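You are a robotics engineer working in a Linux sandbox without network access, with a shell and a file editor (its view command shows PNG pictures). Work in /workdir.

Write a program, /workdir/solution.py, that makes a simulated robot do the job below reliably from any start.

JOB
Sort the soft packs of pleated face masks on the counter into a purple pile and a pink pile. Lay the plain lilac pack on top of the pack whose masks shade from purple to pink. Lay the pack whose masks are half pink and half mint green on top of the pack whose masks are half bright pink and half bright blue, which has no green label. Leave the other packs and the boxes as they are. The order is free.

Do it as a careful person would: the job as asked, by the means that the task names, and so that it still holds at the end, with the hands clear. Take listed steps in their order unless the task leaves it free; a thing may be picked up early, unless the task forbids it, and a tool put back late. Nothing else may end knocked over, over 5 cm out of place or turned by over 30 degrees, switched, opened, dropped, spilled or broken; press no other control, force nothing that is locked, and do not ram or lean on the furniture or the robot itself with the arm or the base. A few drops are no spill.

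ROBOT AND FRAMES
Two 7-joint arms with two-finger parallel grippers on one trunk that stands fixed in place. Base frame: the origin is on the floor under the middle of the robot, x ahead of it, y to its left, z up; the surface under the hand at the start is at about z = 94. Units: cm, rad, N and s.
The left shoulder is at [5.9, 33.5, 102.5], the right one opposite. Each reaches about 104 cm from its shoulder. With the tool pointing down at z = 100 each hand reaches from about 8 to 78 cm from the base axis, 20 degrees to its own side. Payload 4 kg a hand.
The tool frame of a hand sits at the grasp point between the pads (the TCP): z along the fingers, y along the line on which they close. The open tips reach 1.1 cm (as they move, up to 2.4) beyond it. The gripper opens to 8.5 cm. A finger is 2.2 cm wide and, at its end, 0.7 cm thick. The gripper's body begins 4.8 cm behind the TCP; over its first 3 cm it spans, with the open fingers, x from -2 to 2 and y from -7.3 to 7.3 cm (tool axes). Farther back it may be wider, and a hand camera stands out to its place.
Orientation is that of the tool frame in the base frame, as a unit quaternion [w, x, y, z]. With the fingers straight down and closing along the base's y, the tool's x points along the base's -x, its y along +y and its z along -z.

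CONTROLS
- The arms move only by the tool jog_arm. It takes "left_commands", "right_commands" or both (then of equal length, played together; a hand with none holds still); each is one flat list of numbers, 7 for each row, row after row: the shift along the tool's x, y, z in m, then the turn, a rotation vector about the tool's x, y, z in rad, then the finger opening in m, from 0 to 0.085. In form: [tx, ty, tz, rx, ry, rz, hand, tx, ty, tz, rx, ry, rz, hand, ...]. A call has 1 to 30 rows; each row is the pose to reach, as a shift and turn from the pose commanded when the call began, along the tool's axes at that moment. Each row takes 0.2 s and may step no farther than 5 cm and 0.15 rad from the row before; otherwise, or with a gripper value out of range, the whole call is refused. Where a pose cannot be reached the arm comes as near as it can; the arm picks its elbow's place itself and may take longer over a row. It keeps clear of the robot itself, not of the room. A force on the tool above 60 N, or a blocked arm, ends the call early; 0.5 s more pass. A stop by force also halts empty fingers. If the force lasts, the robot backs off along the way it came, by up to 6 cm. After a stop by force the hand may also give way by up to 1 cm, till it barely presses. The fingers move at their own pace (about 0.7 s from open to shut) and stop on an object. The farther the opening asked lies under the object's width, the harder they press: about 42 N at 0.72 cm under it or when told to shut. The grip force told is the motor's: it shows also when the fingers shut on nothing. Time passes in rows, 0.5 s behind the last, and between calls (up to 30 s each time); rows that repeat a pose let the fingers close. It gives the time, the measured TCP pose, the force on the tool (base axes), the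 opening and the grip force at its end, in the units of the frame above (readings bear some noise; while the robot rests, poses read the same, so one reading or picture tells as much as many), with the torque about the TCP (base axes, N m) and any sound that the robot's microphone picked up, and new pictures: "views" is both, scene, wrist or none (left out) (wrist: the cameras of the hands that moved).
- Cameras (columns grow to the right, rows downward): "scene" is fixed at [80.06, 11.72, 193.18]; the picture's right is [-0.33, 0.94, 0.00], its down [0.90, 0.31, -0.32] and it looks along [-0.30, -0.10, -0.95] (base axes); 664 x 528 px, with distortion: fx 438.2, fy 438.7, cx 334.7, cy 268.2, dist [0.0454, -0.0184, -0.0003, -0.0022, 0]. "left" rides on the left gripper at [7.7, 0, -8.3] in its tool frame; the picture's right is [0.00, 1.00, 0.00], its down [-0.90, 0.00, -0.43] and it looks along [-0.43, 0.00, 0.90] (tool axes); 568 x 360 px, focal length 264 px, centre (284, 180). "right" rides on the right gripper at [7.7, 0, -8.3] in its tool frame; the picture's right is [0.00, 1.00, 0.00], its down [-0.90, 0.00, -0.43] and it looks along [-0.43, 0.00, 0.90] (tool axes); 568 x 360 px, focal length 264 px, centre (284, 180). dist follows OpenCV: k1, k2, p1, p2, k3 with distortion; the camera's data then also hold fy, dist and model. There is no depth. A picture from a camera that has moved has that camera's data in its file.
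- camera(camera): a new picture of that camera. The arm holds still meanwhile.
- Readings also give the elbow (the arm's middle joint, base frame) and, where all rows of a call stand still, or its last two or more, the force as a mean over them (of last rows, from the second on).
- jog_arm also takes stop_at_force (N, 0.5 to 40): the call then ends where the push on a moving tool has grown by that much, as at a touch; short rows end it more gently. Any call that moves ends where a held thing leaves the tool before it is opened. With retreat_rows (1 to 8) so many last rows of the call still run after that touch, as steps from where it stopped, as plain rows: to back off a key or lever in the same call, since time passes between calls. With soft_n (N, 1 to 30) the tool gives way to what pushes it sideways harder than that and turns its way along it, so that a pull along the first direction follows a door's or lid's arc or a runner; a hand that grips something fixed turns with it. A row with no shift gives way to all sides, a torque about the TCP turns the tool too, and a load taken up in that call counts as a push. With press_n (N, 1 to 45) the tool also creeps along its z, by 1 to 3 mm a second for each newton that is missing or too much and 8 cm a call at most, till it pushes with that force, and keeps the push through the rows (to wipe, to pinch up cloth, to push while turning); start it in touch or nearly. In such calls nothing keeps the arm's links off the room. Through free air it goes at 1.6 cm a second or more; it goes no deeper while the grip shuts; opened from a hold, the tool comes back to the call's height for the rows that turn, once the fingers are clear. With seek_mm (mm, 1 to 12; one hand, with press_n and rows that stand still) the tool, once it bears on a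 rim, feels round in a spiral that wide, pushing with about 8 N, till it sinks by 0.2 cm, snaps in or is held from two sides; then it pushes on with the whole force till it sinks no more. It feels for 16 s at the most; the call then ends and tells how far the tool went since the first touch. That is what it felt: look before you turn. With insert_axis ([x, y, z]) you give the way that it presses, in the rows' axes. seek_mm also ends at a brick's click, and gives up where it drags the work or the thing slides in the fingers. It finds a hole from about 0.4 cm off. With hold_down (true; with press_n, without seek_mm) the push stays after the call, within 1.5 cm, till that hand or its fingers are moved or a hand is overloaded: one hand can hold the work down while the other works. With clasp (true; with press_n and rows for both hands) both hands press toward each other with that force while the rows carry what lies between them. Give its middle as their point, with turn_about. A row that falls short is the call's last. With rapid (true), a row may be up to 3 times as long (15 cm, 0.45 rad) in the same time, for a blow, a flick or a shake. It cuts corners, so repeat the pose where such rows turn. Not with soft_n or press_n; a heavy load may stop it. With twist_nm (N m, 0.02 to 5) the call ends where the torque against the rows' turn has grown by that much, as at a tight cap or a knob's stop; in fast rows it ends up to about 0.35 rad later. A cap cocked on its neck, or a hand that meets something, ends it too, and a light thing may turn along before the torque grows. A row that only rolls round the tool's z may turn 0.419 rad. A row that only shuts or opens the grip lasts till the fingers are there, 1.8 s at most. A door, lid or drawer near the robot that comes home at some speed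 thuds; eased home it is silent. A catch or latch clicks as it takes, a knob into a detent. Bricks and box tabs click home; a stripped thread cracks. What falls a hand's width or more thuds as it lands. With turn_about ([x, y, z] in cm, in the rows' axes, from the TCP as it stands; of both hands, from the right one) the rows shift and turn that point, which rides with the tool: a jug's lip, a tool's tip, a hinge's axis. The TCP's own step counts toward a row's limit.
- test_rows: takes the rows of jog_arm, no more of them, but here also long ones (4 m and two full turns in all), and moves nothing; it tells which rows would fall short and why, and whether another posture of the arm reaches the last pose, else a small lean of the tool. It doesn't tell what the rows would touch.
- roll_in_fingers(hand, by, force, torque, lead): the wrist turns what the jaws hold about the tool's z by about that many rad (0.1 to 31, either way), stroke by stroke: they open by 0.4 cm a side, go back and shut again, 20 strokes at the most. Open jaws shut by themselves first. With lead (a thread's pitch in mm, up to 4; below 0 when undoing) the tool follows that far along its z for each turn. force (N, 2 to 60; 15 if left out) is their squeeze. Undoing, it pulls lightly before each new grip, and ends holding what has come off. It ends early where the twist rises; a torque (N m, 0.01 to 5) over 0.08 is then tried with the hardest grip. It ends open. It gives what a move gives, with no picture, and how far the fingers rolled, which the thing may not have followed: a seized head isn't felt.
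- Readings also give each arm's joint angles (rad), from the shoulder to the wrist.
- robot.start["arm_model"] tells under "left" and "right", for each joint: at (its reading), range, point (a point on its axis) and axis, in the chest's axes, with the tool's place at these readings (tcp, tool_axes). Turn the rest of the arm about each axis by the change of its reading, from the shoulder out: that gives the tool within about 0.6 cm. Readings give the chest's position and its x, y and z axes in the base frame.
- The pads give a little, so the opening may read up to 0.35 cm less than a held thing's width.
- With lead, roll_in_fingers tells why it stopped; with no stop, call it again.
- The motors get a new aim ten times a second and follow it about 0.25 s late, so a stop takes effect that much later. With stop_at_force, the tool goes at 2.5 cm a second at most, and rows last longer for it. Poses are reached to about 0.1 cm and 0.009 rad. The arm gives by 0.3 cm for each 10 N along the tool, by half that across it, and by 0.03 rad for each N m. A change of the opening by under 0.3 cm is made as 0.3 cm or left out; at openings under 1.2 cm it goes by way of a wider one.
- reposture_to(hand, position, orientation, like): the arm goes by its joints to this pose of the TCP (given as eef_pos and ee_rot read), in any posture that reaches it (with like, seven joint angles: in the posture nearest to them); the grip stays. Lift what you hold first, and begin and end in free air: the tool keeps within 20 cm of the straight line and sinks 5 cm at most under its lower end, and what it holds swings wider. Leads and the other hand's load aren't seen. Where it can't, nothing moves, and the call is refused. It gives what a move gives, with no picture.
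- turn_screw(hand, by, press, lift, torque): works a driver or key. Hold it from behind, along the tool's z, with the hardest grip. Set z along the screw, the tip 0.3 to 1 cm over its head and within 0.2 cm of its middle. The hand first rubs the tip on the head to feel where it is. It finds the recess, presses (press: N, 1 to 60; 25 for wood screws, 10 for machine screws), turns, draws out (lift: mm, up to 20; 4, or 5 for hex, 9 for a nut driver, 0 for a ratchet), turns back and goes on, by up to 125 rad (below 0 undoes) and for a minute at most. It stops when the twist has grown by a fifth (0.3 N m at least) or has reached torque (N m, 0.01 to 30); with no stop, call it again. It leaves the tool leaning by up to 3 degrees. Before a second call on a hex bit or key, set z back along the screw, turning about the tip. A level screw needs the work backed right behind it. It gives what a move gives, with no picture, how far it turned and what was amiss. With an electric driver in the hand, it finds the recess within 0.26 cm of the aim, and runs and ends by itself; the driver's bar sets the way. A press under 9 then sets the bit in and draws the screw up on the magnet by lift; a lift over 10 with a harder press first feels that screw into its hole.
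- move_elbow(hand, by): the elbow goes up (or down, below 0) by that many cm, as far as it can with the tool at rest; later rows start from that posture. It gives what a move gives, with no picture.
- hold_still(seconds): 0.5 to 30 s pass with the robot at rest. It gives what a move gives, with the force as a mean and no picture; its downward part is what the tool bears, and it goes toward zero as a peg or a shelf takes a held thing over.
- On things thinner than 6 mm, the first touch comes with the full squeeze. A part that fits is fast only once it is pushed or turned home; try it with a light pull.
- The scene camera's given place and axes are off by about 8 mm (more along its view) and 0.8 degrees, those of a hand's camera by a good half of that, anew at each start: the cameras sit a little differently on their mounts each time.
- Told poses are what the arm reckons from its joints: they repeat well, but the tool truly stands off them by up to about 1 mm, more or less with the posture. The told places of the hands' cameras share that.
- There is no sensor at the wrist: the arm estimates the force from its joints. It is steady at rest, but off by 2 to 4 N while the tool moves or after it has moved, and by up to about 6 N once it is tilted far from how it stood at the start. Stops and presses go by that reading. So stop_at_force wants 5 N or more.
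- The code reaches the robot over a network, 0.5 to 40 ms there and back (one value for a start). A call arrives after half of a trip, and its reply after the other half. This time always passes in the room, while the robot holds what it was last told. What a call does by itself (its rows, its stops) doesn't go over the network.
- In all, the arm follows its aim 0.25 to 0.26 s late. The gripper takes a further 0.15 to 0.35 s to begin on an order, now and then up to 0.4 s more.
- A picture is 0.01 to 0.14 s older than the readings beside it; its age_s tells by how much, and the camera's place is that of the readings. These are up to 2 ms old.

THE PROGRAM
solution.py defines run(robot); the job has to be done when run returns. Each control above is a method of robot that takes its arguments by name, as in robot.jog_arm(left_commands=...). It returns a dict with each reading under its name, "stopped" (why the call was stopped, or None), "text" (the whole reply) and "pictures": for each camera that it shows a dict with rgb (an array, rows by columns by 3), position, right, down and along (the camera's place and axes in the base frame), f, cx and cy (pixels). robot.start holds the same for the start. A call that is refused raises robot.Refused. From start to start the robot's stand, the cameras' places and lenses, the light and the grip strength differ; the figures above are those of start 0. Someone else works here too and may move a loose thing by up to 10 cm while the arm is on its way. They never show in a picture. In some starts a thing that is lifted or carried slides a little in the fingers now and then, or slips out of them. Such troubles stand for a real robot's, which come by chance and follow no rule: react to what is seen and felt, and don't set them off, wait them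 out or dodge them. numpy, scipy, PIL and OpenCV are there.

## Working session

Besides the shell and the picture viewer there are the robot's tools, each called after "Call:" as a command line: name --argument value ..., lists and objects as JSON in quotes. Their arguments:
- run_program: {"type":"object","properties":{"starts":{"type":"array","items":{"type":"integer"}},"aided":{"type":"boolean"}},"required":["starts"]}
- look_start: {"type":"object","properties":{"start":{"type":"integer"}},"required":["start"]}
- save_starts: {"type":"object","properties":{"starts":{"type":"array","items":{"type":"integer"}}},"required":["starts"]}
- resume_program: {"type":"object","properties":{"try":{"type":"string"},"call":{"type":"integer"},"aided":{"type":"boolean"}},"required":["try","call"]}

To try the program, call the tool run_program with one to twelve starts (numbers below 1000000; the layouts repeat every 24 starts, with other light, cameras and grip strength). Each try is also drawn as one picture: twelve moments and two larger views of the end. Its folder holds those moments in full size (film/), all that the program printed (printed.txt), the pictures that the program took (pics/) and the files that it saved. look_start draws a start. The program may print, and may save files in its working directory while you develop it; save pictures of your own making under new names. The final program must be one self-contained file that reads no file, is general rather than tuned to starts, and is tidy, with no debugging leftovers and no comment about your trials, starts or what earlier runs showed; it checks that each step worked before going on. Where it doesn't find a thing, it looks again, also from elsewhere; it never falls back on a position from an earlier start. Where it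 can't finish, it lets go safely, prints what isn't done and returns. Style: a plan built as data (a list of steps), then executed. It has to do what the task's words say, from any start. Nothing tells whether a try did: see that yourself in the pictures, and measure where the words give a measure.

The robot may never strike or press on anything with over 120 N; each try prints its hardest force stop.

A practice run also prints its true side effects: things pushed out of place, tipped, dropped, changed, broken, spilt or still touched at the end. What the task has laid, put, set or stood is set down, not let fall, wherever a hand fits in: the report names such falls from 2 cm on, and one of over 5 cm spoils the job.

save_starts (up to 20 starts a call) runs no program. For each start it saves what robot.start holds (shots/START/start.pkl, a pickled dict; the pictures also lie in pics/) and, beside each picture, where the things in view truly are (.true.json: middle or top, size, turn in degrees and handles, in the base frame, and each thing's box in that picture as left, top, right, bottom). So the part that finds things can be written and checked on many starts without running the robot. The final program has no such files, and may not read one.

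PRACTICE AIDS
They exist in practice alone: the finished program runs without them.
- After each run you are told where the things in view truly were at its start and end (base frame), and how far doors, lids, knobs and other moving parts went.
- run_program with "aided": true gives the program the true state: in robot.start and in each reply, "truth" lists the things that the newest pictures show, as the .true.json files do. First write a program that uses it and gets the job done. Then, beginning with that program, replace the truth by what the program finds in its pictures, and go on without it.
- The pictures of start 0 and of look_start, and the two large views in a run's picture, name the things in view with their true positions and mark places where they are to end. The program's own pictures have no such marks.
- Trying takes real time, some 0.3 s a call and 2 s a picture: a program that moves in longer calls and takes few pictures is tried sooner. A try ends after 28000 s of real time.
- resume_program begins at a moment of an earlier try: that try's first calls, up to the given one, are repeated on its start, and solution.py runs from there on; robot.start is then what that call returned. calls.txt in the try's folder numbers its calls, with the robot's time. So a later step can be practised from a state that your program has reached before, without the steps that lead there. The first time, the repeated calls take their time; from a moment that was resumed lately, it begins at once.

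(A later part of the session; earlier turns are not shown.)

```bash
cd /workdir; ls; ls dev; wc -l dev/p*.py; cat dev/p1_head.py dev/p2_arm.py
```

```text
__pycache__
dev
pics
runs
shots
solution.py
start0
am.py
build.sh
cam.py
crop.py
cs.py
dbg.py
ds.py
e1.py
e2.py
e3.py
e4.py
e5.py
e6.py
ed.py
fake.py
fc.py
fc2.py
ff.py
ff2.py
ff3.py
kin.py
ks.py
ks2.py
ks3.py
ks4.py
ks5.py
lg.py
lib.py
ls.py
lt.py
ly.py
m0.png
m1.png
m2.png
m3.png
mont.py
op.py
p1_head.py
p2_arm.py
p2_arm_old.py
p2_v39.py
p2_v41.py
p3_stub.py
p3_vision.py
p4_old.py
p4_task.py
p4_v39.py
p4_v41.py
pm.py
pz.py
rs.py
scan.py
simik.py
sm.py
t1.py
t2.py
t3.py
tex.py
v.png
v.py
vt.py
vt2.py
vt3.py
x1.py
x2.py
x3.py
x4.py
xa.py
xb.py
xc.py
    37 dev/p1_head.py
   261 dev/p2_arm.py
   234 dev/p2_arm_old.py
   269 dev/p2_v39.py
   276 dev/p2_v41.py
    33 dev/p3_stub.py
   194 dev/p3_vision.py
   216 dev/p4_old.py
   429 dev/p4_task.py
   402 dev/p4_v39.py
   422 dev/p4_v41.py
     6 dev/pm.py
     5 dev/pz.py
  2784 total
"""Sorts soft packs of face masks into a purple pile and a pink pile.

A pack is found by its colours, pinched at one end, lifted till it hangs and draped
over the pack below, far end first. Lengths are in cm, in the base frame.
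"""
from collections import namedtuple
from itertools import cycle

import cv2
import numpy as np
from scipy.ndimage import map_coordinates
from scipy.spatial.transform import Rotation

UP = np.array([0.0, 0.0, 1.0])
COUNTER_Z = 94.0


class Trouble(Exception):
    """A step did not work."""


def heading(yaw):
    """The level unit vector at yaw degrees from the base's x."""
    return np.array([np.cos(np.radians(yaw)), np.sin(np.radians(yaw)), 0.0])


def distance(first, second):
    return np.linalg.norm(np.subtract(first, second))


def wrap(degrees, period=360.0):
    return (degrees + period / 2) % period - period / 2


def grid(*values):
    """Every combination of the values, one in each row."""
    return np.stack(np.meshgrid(*values), -1).reshape(-1, len(values))


# ---------------------------------------------------------------------------- arms

SIDE = {"left": 1, "right": -1}
MAST = np.array([-3.4, 0.0])    # the robot's own mast, between the shoulders
GIRTH = np.array([8.5] * 14 + [3.0])    # room kept round each point of an arm's spine
FINGER_BALLS = [(0.4, 0.5, 1.0), (0.5, 1.7, 1.2), (0.8, 3, 1.5), (1.5, 5, 2.2)]   # out, back, radius
WIDE_OPEN = 8.5
HOLDING = 1.0                   # an opening under this holds a pack
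MAX_ROWS = 30

Pose = namedtuple("Pose", "point axes opening")
Choice = namedtuple("Choice", "merit number angles")


def tip_reach(opening):
    """How far the fingertips stand out beyond the TCP."""
    return 2.4 - 1.3 * (opening / WIDE_OPEN) ** 2


def raised(pose, rise):
    return pose._replace(point=pose.point + rise * UP)


def between(first, last, step, turn):
    """Evenly spaced poses after the first, up to the last."""
    spin = Rotation.from_matrix(first.axes.T @ last.axes).as_rotvec()
    shift, grip = last.point - first.point, last.opening - first.opening
    count = int(np.ceil(max(np.linalg.norm(shift) / step, np.linalg.norm(spin) / turn,
                            abs(grip) / 2 / step, 1)))
    return [Pose(first.point + part * shift,
                 first.axes @ Rotation.from_rotvec(part * spin).as_matrix(),
                 first.opening + part * grip)
            for part in np.arange(1, count + 1) / count]


def stack(paths):
    """The points and the tool's axes along some equally long paths."""
    return (np.array([[pose.point for pose in path] for path in paths]),
            np.array([[pose.axes for pose in path] for path in paths]))


class Kinematics:
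    """One arm's joints; every method works on many postures at once."""

    TURN_WEIGHT = 30.0

    def __init__(self, model, chest, chest_axes):
        self.rest = np.array(model["at"])
        self.low, self.high = np.array(model["range"]).T
        self.points = np.array(model["point"]) @ chest_axes + chest
        axes = np.array(model["axis"]) @ chest_axes
        self.axes = axes / np.linalg.norm(axes, axis=1, keepdims=True)
        self.tcp = np.array(model["tcp"]) @ chest_axes + chest
        self.tool = (np.array(model["tool_axes"]) @ chest_axes).T

    def forward(self, angles):
        """The TCP, the tool's axes, and a point on and the way of each joint's axis."""
        turn = np.tile(np.eye(3), (len(angles), 1, 1))
        shift = np.zeros((len(angles), 3))
        points, axes = [], []
        for point, axis, change in zip(self.points, self.axes, (angles - self.rest).T):
            points.append(turn @ point + shift)
            axes.append(turn @ axis)
            turn = turn @ Rotation.from_rotvec(change[:, None] * axis).as_matrix()
            shift = points[-1] - turn @ point
        return turn @ self.tcp + shift, turn @ self.tool, np.stack(points, 1), np.stack(axes, 1)

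    def solve(self, angles, point, tool, rounds):
        """Goes toward a pose by the least change of the joints; also gives what is missing."""
        for done in range(rounds + 1):
            tcp, now, points, axes = self.forward(angles)
            spin = Rotation.from_matrix(tool @ now.transpose(0, 2, 1)).as_rotvec()
            error = np.hstack([point - tcp, self.TURN_WEIGHT * spin])
            if done == rounds:
                return angles, np.linalg.norm(error, axis=1)
            slopes = np.dstack([np.cross(axes, tcp[:, None] - points), self.TURN_WEIGHT * axes])
            damped = slopes.transpose(0, 2, 1) @ slopes + 4 * np.eye(6)
            change = (slopes @ np.linalg.solve(damped, error[..., None]))[..., 0]
            change /= np.maximum(1, np.abs(change).max(1, keepdims=True) / 0.5)
            angles = np.clip(angles + change, self.low, self.high)

    def spine(self, angles):
        """Points along the middle of the arm, from the shoulder to the TCP."""
        tcp, _, points, _ = self.forward(angles)
        knots = [points[:, 1], points[:, 3], points[:, 5], tcp]
        return np.stack([a + part * (b - a) for a, b in zip(knots, knots[1:])
                         for part in np.linspace(0, 1, 5)], 1)

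    def room(self, angles, other_spine):
        """The least margin, in cm, to joint ends, dead centres, mast, counter and other arm."""
        spine = self.spine(angles)
        joints = np.minimum(angles - self.low, self.high - angles)
        joints[:, 3] *= 2.5
        dead_centre = np.minimum(np.hypot(angles[:, 1], np.cos(angles[:, 2])), np.abs(angles[:, 5]))
        apart = np.linalg.norm(spine[:, :, None] - other_spine, axis=3) - GIRTH - GIRTH[:, None]
        return np.minimum.reduce([
            12 * joints.min(1),
            8 * dead_centre,
            np.linalg.norm(spine[..., :2] - MAST, axis=2).min(1) - 9,
            np.linalg.norm(spine[:, 4, :2] - MAST, axis=1) - 16,
            spine[:, 4:10, 2].min(1) - (COUNTER_Z + 14),
            apart.min((1, 2))])


class Arm:
    """One arm: moves along poses in the base frame and looks through its hand's camera."""

    SEEDS = 1000
    LEAST_ROOM, AMPLE_ROOM = 0.5, 3.0

    def __init__(self, rig, name):
        self.rig, self.name = rig, name
        start = rig.readings
        self.joints = Kinematics(start["arm_model"][name], np.array(start["chest position"]),
                                 np.array(start["chest axes"]))
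        self.opening = min(self.reading("opening"), WIDE_OPEN)
        self.camera_error = mount_error(start["pictures"][name], self.pose)

    def reading(self, what):
        return self.rig.readings[f"{self.name}_{what}"]

    @property
    def other(self):
        return next(arm for arm in self.rig.arms if arm is not self)

    @property
    def angles(self):
        return np.array([self.reading("joint angles")])

    @property
    def pose(self):
        w, x, y, z = self.reading("ee_rot")
        axes = Rotation.from_quat([x, y, z, w]).as_matrix()
        return Pose(np.array(self.reading("eef_pos")), axes, self.opening)

    @property
    def spine(self):
        return self.joints.spine(self.angles)[0]

    @property
    def finger_balls(self):
        """Balls, as middle and radius, that cover the fingers."""
        point, axes, opening = self.pose
        return [(point + axes @ (0, side * (opening / 2 + out), tip_reach(opening) - back), radius)
                for side in (-1, 1) for out, back, radius in FINGER_BALLS]

    def view(self):
        self.rig.call("camera", camera=self.name)
        blockers = self.finger_balls + self.other.finger_balls
        blockers += [(point, 6.0) for point in self.other.spine[:-1]]
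        return View(self.rig.readings["pictures"][self.name], self.pose.axes @ self.camera_error,
                    blockers)

    def _room_along(self, angles, points, tools):
        """The least room of each posture on its way along its own path."""
        other = self.other.spine
        least = self.joints.room(angles, other)
        for leg in range(1, points.shape[1]):
            shift = points[:, leg] - points[:, leg - 1]
            spin = Rotation.from_matrix(
                tools[:, leg - 1].transpose(0, 2, 1) @ tools[:, leg]).as_rotvec()
            count = int(max(np.abs(shift).max() / 4, np.abs(spin).max() / 0.2)) + 1
            for part in np.arange(1, count + 1) / count:
                tool = tools[:, leg - 1] @ Rotation.from_rotvec(part * spin).as_matrix()
                angles, miss = self.joints.solve(angles, points[:, leg - 1] + part * shift, tool, 3)
                least = np.minimum(least, np.where(miss < 0.5, self.joints.room(angles, other), -9))
        return least

    def can_follow(self, path):
        """Whether the path can be run from the present posture."""
        room = self._room_along(self.angles, *stack([[self.pose] + path]))
        return room[0] > self.LEAST_ROOM - 1.5

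    def _choices(self, paths, costs):
        """Postures from which one of the equally long paths can be run, the best first."""
        random = self.rig.random
        which = np.resize(np.arange(len(paths)), min(self.SEEDS, 200 * len(paths)))
        points, tools = (values[which] for values in stack(paths))
        seeds = 0.8 * random.uniform(self.joints.low, self.joints.high, (len(which), 7))
        seeds[:len(which) // 3] = (seeds[:len(which) // 3] + 3 * self.angles) / 4
        choices = []
        for spread in (0.3, 0.15, 0.0):
            angles, miss = self.joints.solve(seeds, points[:, 0], tools[:, 0], 20)
            found = np.flatnonzero(miss < 0.2)
            if not len(found):
                break
            angles, numbers = angles[found], which[found]
            room = self._room_along(angles, points[found], tools[found])
            merit = (np.minimum(room, self.AMPLE_ROOM) - 10 * (room < self.LEAST_ROOM)
                     - np.array(costs)[numbers] - 0.3 * np.abs(angles - self.angles).max(1))
            choices += [Choice(merit[i], numbers[i], angles[i])
                        for i in np.flatnonzero(room >= self.LEAST_ROOM)]
            best = np.argsort(-merit)[:12]
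            seeds = random.normal(angles[random.choice(best, len(which))], spread)
        return sorted(choices, key=lambda choice: -choice.merit)

    def begin(self, paths, costs=(0,)):
        """Goes through free air to the start of the best path; gives its number, or None."""
        refused = []
        for choice in self._choices(paths, costs):
            if len(refused) >= 6 or any(np.abs(choice.angles - old).max() < 0.7 for old in refused):
                continue
            pose = paths[choice.number][0]
            x, y, z, w = Rotation.from_matrix(pose.axes).as_quat().tolist()
            try:
                self.rig.call("reposture_to", hand=self.name, position=pose.point.tolist(),
                              orientation=[w, x, y, z], like=choice.angles.tolist())
            except Trouble:
                refused.append(choice.angles)
                continue
            self._check_arrival(pose)
            return choice.number
        return None

    def follow(self, path, step=3.0, turn=0.12, **options):
        """Runs straight from pose to pose, by at most step cm and turn rad a row."""
        poses = [self.pose]
        for pose in path:
            poses += between(poses[-1], pose, step, turn)
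        for first in range(1, len(poses), MAX_ROWS):
            if self.jog(poses[first:first + MAX_ROWS], **options):
                break
        self._check_arrival(poses[-1])

    def jog(self, poses, **options):
        """Sends one row for each pose; gives why the call was stopped, if it was."""
        base, rows = self.pose, []
        for pose in poses:
            rows += (base.axes.T @ (pose.point - base.point) / 100).tolist()
            rows += Rotation.from_matrix(base.axes.T @ pose.axes).as_rotvec().tolist()
            rows.append(float(np.clip(pose.opening / 100, 0, 0.085)))
        self.rig.call("jog_arm", **{f"{self.name}_commands": rows}, **options)
        self.opening = poses[-1].opening
        return self.rig.readings["stopped"]

    def _check_arrival(self, pose):
        if self.rig.readings["stopped"]:
            raise Trouble(f"the {self.name} arm stopped: {self.rig.readings['stopped']}")
        if np.linalg.norm(self.pose.point - pose.point) > 1.5:
            raise Trouble(f"the {self.name} arm fell short of its aim")


class Rig:
    """The robot with its latest readings."""

    def __init__(self, robot):
        self.robot = robot
        self.readings = dict(robot.start)
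        self.random = np.random.default_rng(0)
        self.arms = [Arm(self, name) for name in SIDE]

    def call(self, control, **arguments):
        try:
            self.readings.update(getattr(self.robot, control)(**arguments))
        except self.robot.Refused as refusal:
            raise Trouble(f"{control} was refused: {refusal}") from refusal

    def views(self):
        return [arm.view() for arm in self.arms]
```

```bash
cd /workdir; cat dev/p4_task.py
```

```text
# ---------------------------------------------------------------------------- grips

def seen(pack, kind):
    if pack is None:
        raise Trouble(f"the {kind.name} pack cannot be made out")
    return pack


def pitched(yaw, pitch):
    """The way of fingers that point along yaw and pitch degrees down, and the way up from them."""
    cos, sin = np.cos(np.radians(pitch)), np.sin(np.radians(pitch))
    return cos * heading(yaw) - sin * UP, sin * heading(yaw) + cos * UP


class EdgeGrip(namedtuple("EdgeGrip", "pitch skew roll")):
    """Holds a pack by its overhanging foot, with one finger below and one above."""

    DEPTH = 2.9                 # how much of the pack lies between the pads
    PINCH = 0.5                 # the opening that holds it without crushing it
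    # Rows of forward, up and pitch for the lower fingertip; on leaving also the opening.
    APPROACH = [(-4, 17), (1, 6.5), (-4, 5), (-4, -0.4), (-0.2, -0.4)]
    PEEL = [(4, 3, 40), (5, 7, 40), (8, 11, 36), (12, 15, 32), (16, 19, 26), (21, 25, 20)]
    DRAPE = [(14.5, 23, 12), (15, 19.5, 15), (10.5, 17, 24), (6.5, 13.5, 32), (3.2, 9, 36),
             (1, 4.5, 38), (0, 1.7, 38)]
    LEAVE = [(-0.3, 1.4, 38, 3), (-1.3, 1.1, 54, 5), (-2.7, 0.1, 54, 5), (-5, 0.4, 54, 5),
             (-7, 18, 45, 5)]
    UNHOOK = [(1, 1.7, 36, 3), (1.6, 4.8, 21, 4), (-6, 4.5, 24, 4), (-7, 18, 35, 4)]

    @classmethod
    def choices(cls):
        """Every such grip, with its cost."""
        return {cls(pitch, skew, roll): 0.04 * (pitch - 35) + 0.25 * abs(skew)
                for pitch, skew, roll in grid((35, 42, 50), (-20, -10, -4, 0, 4, 10, 20), (0, 180))}

    def pose(self, point, yaw, pitch, opening=PINCH, depth=0.0):
        """Puts the lower pad, depth behind its tip, at a point of a pack that lies along yaw."""
        along, closing = pitched(yaw, pitch)
        axes = np.column_stack([np.cross(closing, along), closing, along])
        axes = axes @ Rotation.from_euler("YZ", [self.skew, self.roll], degrees=True).as_matrix()
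        point = point + depth * along + opening / 2 * closing - tip_reach(opening) * axes[:, 2]
        return Pose(point, axes, opening)

    def at_foot(self, pack, forward, up, opening=WIDE_OPEN):
        edge = pack.at(-PACK_HALF) - PACK_THICK / 2 * UP
        return self.pose(edge + forward * heading(pack.yaw) + up * UP, pack.yaw, self.pitch,
                         opening, self.DEPTH)

    def over(self, place, forward, up, pitch, opening=PINCH):
        """A pose relative to the spot where the pack is let go."""
        point = place.at(self.DEPTH - PACK_HALF) + forward * heading(place.yaw) + up * UP
        return self.pose(point, place.yaw, pitch, opening)

    def approach(self, pack):
        """Leads by a peek from above, with the fingers aside, to the grip round the foot."""
        hover, peek, *rest = [self.at_foot(pack, forward, up) for forward, up in self.APPROACH]
        return [hover, peek._replace(point=peek.point - 4 * peek.axes[:, 0]), *rest]

    def lifting(self, pack):
        edge = pack._replace(bend=0).at(-PACK_HALF)
        return [self.pose(edge + forward * heading(pack.yaw) + up * UP, pack.yaw,
                          min(pitch, self.pitch)) for forward, up, pitch in self.PEEL]

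    def laying(self, place):
        """Sets the flap of the hanging pack down and swings the foot down about it."""
        spot, far = place.at(self.DEPTH - PACK_HALF), place.at(PACK_HALF)
        stretch = 1 + (far[2] - spot[2]) / self.DRAPE[1][1]
        return [self.over(place, forward, up * stretch, pitch) for forward, up, pitch in self.DRAPE]

    def leaving(self, place):
        return [self.over(place, *row) for row in self.LEAVE]

    def take(self, arm, kind, pack):
        """Measures the foot from two sides, slides the lower finger under it and shuts."""
        arm.follow(self.approach(pack)[1:2])
        views = [arm.view()]
        pack = seen(track_pack(kind, views + [arm.other.view()], pack), kind)
        arm.follow(self.approach(pack)[2:4], step=2.0)
        pack = seen(fit_foot(kind, views + [arm.view()], pack), kind)
        arm.follow(self.approach(pack)[4:], step=1.5)
        level = pack._replace(bend=min(pack.bend, 0))
        shut = self.at_foot(level, 0.1, 2.5, self.PINCH)
        arm.follow([self.at_foot(level, -0.2, 0)] + [shut] * 4, step=0.3)
        return pack

    def release(self, arm, place, dragged, hooked=False):
        """Opens and draws the lower finger out from under the foot; gives whether it came free.

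        The finger tips and sinks till the foot rests on the pile. A foot that still follows has
        hooked behind the pad, and is pinched and lifted again. Held higher on a flat finger, it
        rises off the pad, and the finger can be whisked away.
        """
        rows = self.UNHOOK if hooked else self.LEAVE
        opened, tipped, *sunk, out, above = [self.over(place, *row) for row in rows]
        arm.follow([opened] * 4 + [tipped], step=1.5, turn=0.07)
        if hooked:
            arm.follow([out, out], step=10.0, turn=0.3, rapid=True)
        else:
            if arm.jog(between(tipped, *sunk, 0.2, 0.1), stop_at_force=5):
                out = raised(out, arm.pose.point[2] + 0.8 - out.point[2])
            arm.follow([raised(arm.pose, out.point[2] - 0.3 - arm.pose.point[2]), out], step=0.4)
        back = rows[-2][0]
        if dragged() < -0.75 * back:
            arm.follow([above], step=1.5)
            return True
        arm.follow([self.over(place, back, rows[-2][1] + 1, rows[-2][2])] * 4, step=0.3)
        lies = Pack(*(place.at(back) + PACK_THICK * UP), *place[3:])
        arm.follow(self.lifting(lies)[1:], step=1.5)
        return False


class TopGrip(namedtuple("TopGrip", "pitch turn")):
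    """Pinches up a fold along the middle of a pack that has no room beneath its foot."""

    SPAN = 7.0
    MIDDLE = sum(MASKS) / 2

    @classmethod
    def choices(cls):
        """Every such grip, with its cost."""
        return {cls(pitch, end + skew): 0.04 * abs(pitch - 65) + 0.08 * abs(skew)
                for pitch, end, skew in grid((45, 55, 65, 80), (0, 180), (-20, 0, 20))}

    def pose(self, pack, up, opening=0.0):
        """Puts both fingertips, side by side, so far over the middle of the masks."""
        along, top = pitched(pack.yaw + self.turn, self.pitch - np.clip(up - 4, 0, 12))
        axes = np.column_stack([top, np.cross(along, top), along])
        point = pack.at(self.MIDDLE) + (up + 1.1 * top[2]) * UP
        return Pose(point - tip_reach(opening) * along, axes, opening)

    def approach(self, pack):
        return [self.pose(pack, up, self.SPAN) for up in (18, 4, 1.2, -2)]

    def lifting(self, pack):
        return [self.pose(pack, up) for up in (4, 14, COUNTER_Z + 25 - pack.z)]

    def laying(self, place):
        return self.lifting(place)[::-1] + [self.pose(place, 1.0)]

    def leaving(self, place):
        return [self.pose(place, up, self.SPAN) for up in (1.4, 4, 18)]

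    def take(self, arm, kind, pack):
        """Comes down till it touches, then shuts while it presses lightly."""
        _, low, near, deepest = self.approach(pack)
        arm.follow([low, near], step=2.0)
        arm.jog(between(near, deepest, 0.2, 0.1), stop_at_force=5)
        up = 1.2 + arm.pose.point[2] - near.point[2]
        shutting = [self.pose(pack, up, opening) for opening in np.linspace(self.SPAN, 0, 12)]
        arm.jog(shutting + shutting[-1:] * 2, press_n=7, insert_axis=(-UP @ near.axes).tolist())
        if arm.reading("opening") < 0.1:
            arm.follow([self.pose(pack, up + 1, self.SPAN)] * 4, step=0.5)
            raise Trouble(f"the fingers caught no fold of the {kind.name} pack")
        return pack

    def release(self, arm, place, dragged, hooked=False):
        opened, *rising = self.leaving(place)
        arm.follow([opened] * 3, step=0.4)
        arm.follow(rising, step=1.5)
        return True


# ---------------------------------------------------------------------------- steps

HAND_CAMERA = np.array([7.7, 0.0, -8.3])
CLEAR_Z = COUNTER_Z + 23        # above this, a hand is in free air
# Pairs of places for the hands' cameras, each with the point that it looks at.
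LOOKOUTS = [{"left": ((42, 48, 140), (56, 10, 97)), "right": ((42, -44, 140), (56, -3, 97))},
            {"left": ((48, 28, 144), (70, 14, 95)), "right": ((48, -28, 144), (70, -14, 95))},
            {"left": ((38, 45, 142), (38, 15, 95)), "right": ((38, -45, 142), (38, -15, 95))}]
NEAT = (2.2, 14)                # shift and turn within which a pack is let go without a new try
PILED = (5.0, 35)               # shift and turn within which two packs make a pile


class Pile:
    """One pack that goes on another, with what has been seen and decided about them."""

    def __init__(self, top_kind, bottom_kind):
        self.top_kind, self.bottom_kind = top_kind, bottom_kind
        self.top = self.bottom = self.arm = self.grip = self.aim = None
        self.done = False
        self.failures = 0

    def __str__(self):
        return f"the {self.top_kind.name} pack on the {self.bottom_kind.name} pack"

    def place(self, yaw):
        """Where to lay the top pack, with its flap toward the end that is nearer to yaw.

        On a pack that leans, the place lies a little uphill, as the top pack settles downhill.
        """
        uphill = np.clip(5 * self.bottom.lean, -1, 1)
        pack = Pack(*self.bottom.at(0, uphill), *self.bottom[3:])._replace(bend=0)
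        if abs(wrap(pack.yaw - yaw)) <= 90:
            return pack
        return pack._replace(yaw=wrap(pack.yaw + 180), slope=-pack.slope, lean=-pack.lean)

    def within(self, shift, turn):
        return (distance(self.top[:2], self.bottom[:2]) <= shift
                and abs(wrap(self.top.yaw - self.bottom.yaw, 180)) <= turn)


def lookout_pose(eye, point):
    """The pose in which a hand's camera looks from eye at point, over the fingers."""
    eye = np.array(eye, float)
    sight = (point - eye) / np.linalg.norm(point - eye)
    level = np.cross(sight, UP) / np.linalg.norm(np.cross(sight, UP))
    axes = np.column_stack([np.cross(level, sight), level, sight])
    axes = axes @ Rotation.from_euler("y", 11, degrees=True).as_matrix()
    return Pose(eye - axes @ HAND_CAMERA, axes, WIDE_OPEN)


def go_to_lookout(arm, lookouts=LOOKOUTS[0]):
    """Backs the empty hand out, raises it and takes it to its lookout."""
    pose = lookout_pose(*lookouts[arm.name])
    point, axes, opening = arm.pose
    if np.linalg.norm(point - pose.point) < 2:
        return
    if point[2] < CLEAR_Z - 10:
        point = point - 5 * axes[:, 2]
        arm.jog(between(arm.pose, Pose(point, axes, max(opening, 4.0)), 1.5, 0.1))
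    if point[2] < CLEAR_Z or opening < WIDE_OPEN:
        clear = raised(Pose(point, axes, WIDE_OPEN), max(0, CLEAR_Z - point[2]))
        arm.jog(between(arm.pose, clear, 3.0, 0.1))
    if arm.begin([[pose]]) is None:
        raise Trouble(f"the {arm.name} hand cannot reach its lookout")


def survey(rig, pile):
    """Finds both packs, if need be from several lookouts, and sees whether they are piled."""
    for lookouts in LOOKOUTS:
        for arm in sorted(rig.arms, key=lambda arm: arm is not pile.arm):
            go_to_lookout(arm, lookouts)
        views = rig.views()
        top = find_pack(pile.top_kind, views, pile.top)
        pile.top = top or pile.top
        covered = top and pile.bottom and pile.within(PACK_HALF, 90)
        bottom = pile.bottom if covered else find_pack(pile.bottom_kind, views, pile.bottom)
        pile.bottom = bottom or pile.bottom
        pile.done = bool(covered) and pile.within(*PILED)
        if top and bottom:
            return
    missing = pile.bottom_kind if top else pile.top_kind
    raise Trouble(f"the {missing.name} pack is not to be seen from any lookout")


def choose_grip(rig, pile):
    """Picks a hand and a grip that can go the whole way, and takes the hand over the pack."""
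    for arm in rig.arms:
        go_to_lookout(arm)
    top = pile.top
    overhangs = top.z > COUNTER_Z + 5.2 and top.at(-PACK_HALF)[2] > COUNTER_Z + 3.7
    outward = wrap(pile.bottom.yaw, 180)
    for style in (EdgeGrip, TopGrip) if overhangs and pile.failures < 4 else (TopGrip,):
        grips, costs = zip(*style.choices().items())
        for aim in (pile.place(outward), pile.place(outward + 180)):
            paths = [way_up(grip, top) + way_down(grip, aim) for grip in grips]
            for arm in sorted(rig.arms, key=lambda arm: -SIDE[arm.name] * top.y):
                number = arm.begin(paths, costs)
                if number is not None:
                    pile.arm, pile.grip, pile.aim = arm, grips[number], aim
                    return
    raise Trouble(f"no hand can carry the {pile.top_kind.name} pack to its pile")


def way_up(grip, pack):
    return grip.approach(pack) + grip.lifting(pack)


def way_down(grip, place):
    return grip.laying(place) + grip.leaving(place)


def take(rig, pile):
    pile.top = seen(find_pack(pile.top_kind, rig.views(), pile.top), pile.top_kind)
    if not pile.arm.can_follow(way_up(pile.grip, pile.top) + way_down(pile.grip, pile.aim)):
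        raise Trouble(f"the {pile.top_kind.name} pack is out of this grip's reach")
    pile.top = pile.grip.take(pile.arm, pile.top_kind, pile.top)


def lift(rig, pile):
    pile.arm.follow(pile.grip.lifting(pile.top), step=1.5)
    left = find_pack(pile.top_kind, [pile.arm.other.view()], pile.top)
    if left and distance(left[:3], pile.top[:3]) < 8:
        raise Trouble(f"the {pile.top_kind.name} pack did not come up with the hand")


def reachable_aim(pile):
    """The place on the lower pack or, if that is just out of reach, one that is near enough."""
    place = pile.place(pile.aim.yaw)
    offsets = grid((0, -1.5, -3), (0, -10, 10, -22, 22))
    for along, turn in offsets[np.argsort(np.abs(offsets) @ (1, 0.2))]:
        aim = Pack(*place.at(along), place.yaw + turn, *place[4:])
        if pile.arm.can_follow(way_down(pile.grip, aim)):
            return aim
    raise Trouble(f"the {pile.bottom_kind.name} pack is out of this grip's reach")


def carry(rig, pile):
    """Takes the pack over its pile and looks where the lower pack lies now."""
    pile.arm.follow(pile.grip.laying(pile.aim)[:1], step=2.5, turn=0.07)
    for lookouts in LOOKOUTS:
        go_to_lookout(pile.arm.other, lookouts)
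        views = rig.views()
        bottom = (track_pack(pile.bottom_kind, views, pile.bottom)
                  or find_pack(pile.bottom_kind, views, pile.bottom))
        if bottom:
            break
    go_to_lookout(pile.arm.other)
    pile.bottom = seen(bottom, pile.bottom_kind)
    pile.aim = reachable_aim(pile)


def corrected(aim, lies, place, turn):
    """The aim, turned so far, that takes a pack to its place, if the last aim left it as it lies."""
    offset = np.array([aim.x - lies.x, aim.y - lies.y, 0.0])
    along, across = offset @ heading(place.yaw - turn), offset @ heading(place.yaw - turn + 90)
    return Pack(*place.at(along, across), aim.yaw + turn, *place[4:])


def look_at_laid(pile):
    """Finds the top pack on its pile, with its foot raised by the hand; gives it, or None."""
    expected = pile.aim._replace(z=pile.aim.z + PACK_THICK, bend=-0.5)
    return track_pack(pile.top_kind, [pile.arm.other.view()], expected)


def lay(rig, pile):
    """Lays the pack down and looks at it; if it lies askew, lifts it and lays it anew."""
    arm, grip, place = pile.arm, pile.grip, pile.place(pile.aim.yaw)
    for tries_left in (2, 1, 0):
        laying = grip.laying(pile.aim)
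        arm.follow(laying, step=1.2, turn=0.07)
        lies = look_at_laid(pile)
        pile.top = lies or place
        if pile.within(*NEAT) or not pile.within(8, 40) or not tries_left:
            return
        aims = [corrected(pile.aim, lies, place, share * wrap(place.yaw - lies.yaw))
                for share in (1, 0.5, 0)]
        aims = [aim for aim in aims if arm.can_follow(laying[::-1] + way_down(grip, aim))]
        if not aims:
            return
        arm.follow(laying[::-1], step=1.5)
        pile.aim = aims[0]


def let_go(rig, pile):
    def dragged():
        lies = look_at_laid(pile)
        return (pile.top.at(0) - lies.at(0)) @ heading(pile.aim.yaw) if lies else 0.0

    for hooked in (False, True, True):
        if pile.grip.release(pile.arm, pile.aim, dragged, hooked):
            return
        lay(rig, pile)
    raise Trouble(f"the {pile.top_kind.name} pack clings to the fingers")


def inspect(rig, pile):
    survey(rig, pile)
    if not pile.done:
        raise Trouble(f"the {pile.top_kind.name} pack does not lie squarely on its pile")


def free_hand(pile):
    """After a failed step: sets down what the hand may still hold, before it opens."""
    arm = pile.arm
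    if arm is None or arm.opening > HOLDING or "left the tool" in str(arm.rig.readings["stopped"]):
        return
    try:
        laying = pile.grip.laying(pile.aim)
        nearest = np.argmin([distance(pose.point, arm.pose.point) for pose in laying])
        if distance(laying[nearest].point, arm.pose.point) > 8:
            nearest = 0
            rise = max(0, laying[0].point[2] - arm.pose.point[2])
            arm.follow([raised(arm.pose, rise)], step=1.2)
        arm.follow(laying[nearest:], step=1.2, turn=0.07)
        pile.grip.release(arm, pile.aim, lambda: 0.0)
    except Trouble:
        now = arm.pose
        low = raised(now, COUNTER_Z + 3 - now.point[2])
        arm.jog(between(now, low, 2.0, 0.1), stop_at_force=6)
        arm.follow([arm.pose._replace(opening=4.0)] * 4)


# ---------------------------------------------------------------------------- plan

Step = namedtuple("Step", "action pile")
MAX_FAILURES = 6


def make_plan(piles):
    actions = (survey, choose_grip, take, lift, carry, lay, let_go, inspect)
    plan = [Step(action, pile) for pile in piles for action in actions]
    return plan + [Step(inspect, pile) for pile in piles[:-1]]


def execute(rig, plan):
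    """Runs the steps; after one that fails, begins that pile's steps again."""
    index = 0
    while index < len(plan):
        action, pile = plan[index]
        index += 1
        if pile.failures >= MAX_FAILURES or (pile.done and action is not inspect):
            continue
        try:
            action(rig, pile)
        except Trouble as trouble:
            print(f"{action.__name__} failed: {trouble}")
            pile.failures += 1
            index = plan.index(Step(survey, pile))
            attempt(free_hand, pile)


def attempt(action, subject):
    try:
        action(subject)
    except Trouble as trouble:
        print(f"{action.__name__} failed: {trouble}")


def run(robot):
    rig = Rig(robot)
    piles = [Pile(LILAC, PURPLE_PINK), Pile(PINK_MINT, PINK_BLUE)]
    execute(rig, make_plan(piles))
    for arm in rig.arms:
        attempt(go_to_lookout, arm)
    for pile in piles:
        print(f"{'Done' if pile.done else 'NOT done'}: {pile}.")
```

```bash
cd /workdir; cat dev/p3_vision.py
```

```text
# ---------------------------------------------------------------------------- cameras

# How much more purple than green, and how much more blue than red (log ratios), with leeways.
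Colour = namedtuple("Colour", "purple blue purple_leeway blue_leeway")


class Camera:
    def __init__(self, picture, shift=0.0):
        self.position = np.array(picture["position"]) + shift
        self.axes = np.array([picture["right"], picture["down"], picture["along"]])
        self.focal, self.centre = picture["f"], (picture["cx"], picture["cy"])

    def project(self, points):
        """The column, the row and the depth of each point."""
        x, y, depth = np.moveaxis((points - self.position) @ self.axes.T, -1, 0)
        scale = self.focal / np.maximum(depth, 0.01)
        return self.centre[0] + scale * x, self.centre[1] + scale * y, depth

    def sample(self, image, points):
        """The image's value where each point shows; 0 outside the picture."""
        column, row, _ = self.project(points)
        return map_coordinates(image, [row, column], order=1)


def mount_error(picture, tool):
    """How far a hand's camera sits off its told place (tool axes), by its view of the fingers.

    The wide open fingers each show a light rim, with dark faces beside and behind it.
    """
    inner, outer, back = 4.42, 4.92, -2.65
    marks = []
    for side in (-1, 1):
        marks += [((1.1, side * inner, z), (0, side, 0)) for z in np.linspace(-2.5, 0.7, 12)]
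        marks += [((1.1, side * outer, z), (0, -side, 0)) for z in np.linspace(-2.5, -0.4, 8)]
        marks += [((1.1, side * y, back), (0, 0, 1)) for y in np.linspace(4.48, 4.86, 10)]
    edges, inward = np.array(marks).transpose(1, 0, 2)
    camera = Camera(picture)
    light = np.log(cv2.GaussianBlur(picture["rgb"].mean(2), (0, 0), 0.8) + 10)
    error = np.zeros(3)
    for span, count, gap, full in ((1.8, 33, 0.1, 0.25), (0.15, 15, 0.05, 1.0)):
        errors = error + grid(*[np.linspace(-span, span, count)] * 3)
        rim, beside = (camera.sample(light, tool.point + (points - errors[:, None]) @ tool.axes.T)
                       for points in (edges + gap * inward, edges - gap * inward))
        error = errors[np.tanh((rim - beside) / full).mean(1).argmax()]
    return error


class View(Camera):
    """A picture as evidence for colours: 1 where one shows, -1 where not, 0 where it is hidden."""

    def __init__(self, picture, shift, blockers):
        super().__init__(picture, shift)
        rgb = picture["rgb"].astype(np.float32)
        red, green, blue = np.moveaxis(np.log(cv2.GaussianBlur(rgb, (0, 0), 1.0) + 1), 2, 0)
        purple = (red + blue) / 2 - green
        self.purple, self.blue = purple - np.median(purple), blue - red
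        light = rgb.mean(2)
        self.lit = np.clip((light / np.percentile(light, 98) - 0.15) / 0.2, 0, 1)
        self.free = np.ones(light.shape, np.uint8)
        for point, radius in blockers:
            column, row, depth = self.project(point)
            if depth > 2 * radius:
                size = round(self.focal * radius / depth)
                cv2.circle(self.free, (round(column), round(row)), size, 0, -1)

    def evidence(self, colour):
        miss = (((self.purple - colour.purple) / colour.purple_leeway) ** 2
                + ((self.blue - colour.blue) / colour.blue_leeway) ** 2)
        return (2 * self.lit / (1 + miss ** 3) - 1) * self.free


# ---------------------------------------------------------------------------- packs

PACK_HALF = 12.5                # from a pack's middle to its foot, and to the end of its clear flap
PACK_THICK = 1.1
MASKS = (-11.2, 6.8)            # where the masks begin and end, from the middle toward the flap
MASKS_HALF_WIDTH = 4.9
OVERHANG = 8.5                  # the length at the foot that may bend over an edge
GOOD_MATCH, FAIR_MATCH = 0.42, 0.28

Kind = namedtuple("Kind", "name bands rim", defaults=[0.0])     # rim: colour that shows round the edge
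Band = namedtuple("Band", "colour right left")
PINK = Colour(0.31, 0.07, 0.12, 0.27)
LILAC = Kind("lilac", [Band(Colour(0.11, 0.36, 0.065, 0.27), -5, 5)], rim=0.7)
PURPLE_PINK = Kind("purple and pink", [Band(Colour(0.24, 0.52, 0.075, 0.27), -5, 0),
                                       Band(PINK, 2.8, 5)])
PINK_MINT = Kind("pink and green", [Band(PINK, -5, -1.3),
                                    Band(Colour(-0.24, 0.47, 0.13, 0.35), 1.5, 5)])
PINK_BLUE = Kind("pink and blue", [Band(PINK, -5, -1),
                                   Band(Colour(-0.06, 1.0, 0.14, 0.35), 1.8, 5)])


class Pack(namedtuple("Pack", "x y z yaw slope lean bend")):
    """A lying pack: the middle of its top, its way from foot to flap, its rise along that way
    and to the left, and by how many rad its foot hangs down."""

    def at(self, along, across=0.0):
        """A point of the top; with arrays for the fields or the arguments, many points."""
        free = np.maximum(0, OVERHANG - PACK_HALF - along)
        half = self.bend * free / OVERHANG / 2
        chord = free * np.sinc(half / np.pi)
        along = along + free - chord * np.cos(half)
        cos, sin = np.cos(np.radians(self.yaw)), np.sin(np.radians(self.yaw))
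        height = self.slope * along + self.lean * across - chord * np.sin(half)
        return np.stack([self.x + cos * along - sin * across,
                         self.y + sin * along + cos * across, self.z + height], -1)


class Matcher:
    """Rates how well packs of one kind, many at once, agree with some views."""

    def __init__(self, kind, views, worst_band_weight=0.5):
        self.kind, self.worst_band_weight = kind, worst_band_weight
        self.maps = [[(view, view.evidence(band.colour)) for view in views] for band in kind.bands]

    def probes(self, spacing=0.6, gaps=(0.15, 0.8, 0.4, 1.5), up_to=PACK_HALF):
        """For each band: places on either side of the masks' outline, and 1 within, -1 without."""
        side = MASKS_HALF_WIDTH
        outline = [(along, way * side, 0, -way) for way in (-1, 1)
                   for along in np.arange(MASKS[0] + 0.8, MASKS[1] - 0.5, spacing)]
        outline += [(end, across, -np.sign(end), 0) for end in MASKS
                    for across in np.linspace(0.8 - side, side - 0.8, round(14 / spacing))]
        probes = np.array([(along + sign * gap * forward, across + sign * gap * left, sign, across)
                           for (along, across, forward, left), gap in zip(outline, cycle(gaps))
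                           for sign in (1, -1) if along < up_to])
        return [probes[(probes[:, 3] >= band.right) & (probes[:, 3] <= band.left), :3].T
                for band in self.kind.bands]

    def agreement(self, packs, probes):
        """By view and pack: 1 for a perfect match and 0 for none."""
        many = Pack(*packs.T[..., None])
        bands = []
        for maps, (along, across, sign) in zip(self.maps, probes):
            points = many.at(along, across)
            bands.append([view.sample(image, points) @ sign / len(sign) for view, image in maps])
        mean = np.mean(bands, 0)
        return mean + self.worst_band_weight * (np.min(bands, 0) - mean)

    def rate(self, packs, probes):
        """The agreement with all views, less a little for tilting, sagging or curling up."""
        slope, lean, bend = packs[:, 4:].T
        oddness = slope ** 2 + lean ** 2 + np.maximum(bend / 4, -bend) ** 2
        return self.agreement(packs, probes).mean(0) - 0.2 * oddness

    def improve(self, seeds, spread, probes):
        """The best pack that differential evolution breeds, and each view's agreement with it."""
        random, size = np.random.default_rng(0), 70
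        packs = random.normal(np.resize(seeds, (size, 7)), spread)
        ratings = self.rate(packs, probes)
        for _ in range(60):
            good = packs[random.choice(np.argsort(-ratings)[:size // 6], size)]
            steps = good - packs + random.permutation(packs) - random.permutation(packs)
            trials = packs + random.uniform(0.4, 0.9, (size, 1)) * steps
            trial_ratings = self.rate(trials, probes)
            better = trial_ratings > ratings
            packs[better], ratings[better] = trials[better], trial_ratings[better]
        best = packs[ratings.argmax()]
        return Pack(*best), self.agreement(best[None], probes)[:, 0]


def find_pack(kind, views, expected=None):
    """Searches the whole counter for a lying pack; gives it, or None.

    A pack of one colour looks alike from both ends: its flap is taken to point the expected
    way, or else away from the robot.
    """
    matcher = Matcher(kind, views)
    turns = np.arange(-180, 180, 20) if len(kind.bands) > 1 else np.arange(-80, 90, 20)
    seeds = grid(np.arange(18, 95, 3), np.arange(-60, 61, 3), COUNTER_Z + np.array([2, 5, 8]),
                 turns + (expected.yaw if expected else 0), 0, 0, 0)
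    seeds = seeds[np.argsort(-matcher.rate(seeds, matcher.probes(5.0, [1.8])))[:12]]
    if expected:
        seeds[-3:] = expected
    seeds[:, 3] = seeds[0, 3] + wrap(seeds[:, 3] - seeds[0, 3])
    pack, agreement = matcher.improve(seeds, (1, 1, 1, 6, 0.08, 0.08, 0.3), matcher.probes())
    return pack if agreement.max() > GOOD_MATCH and pack.z < COUNTER_Z + 12 else None


def track_pack(kind, views, pack):
    """Finds a pack that is near where it was, as high and as tilted; gives it, or None."""
    matcher = Matcher(kind, views)
    pack, agreement = matcher.improve(pack, (3, 3, 0, 8, 0, 0, 0), matcher.probes())
    return pack if agreement.max() > GOOD_MATCH else None


def fit_foot(kind, views, pack):
    """Shifts a pack till its foot fits all of some close views; gives it, or None."""
    matcher = Matcher(kind, views, worst_band_weight=0)
    probes = matcher.probes(0.2, [0.06, 0.3, 0.15, 0.7], MASKS[0] + 4)
    pack, agreement = matcher.improve(pack, (0.4, 0.4, 0.5, 0, 0, 0.04, 0), probes)
    fits = agreement.mean() > GOOD_MATCH and agreement.min() > FAIR_MATCH
    return Pack(*pack.at(kind.rim), *pack[3:]) if fits else None
```

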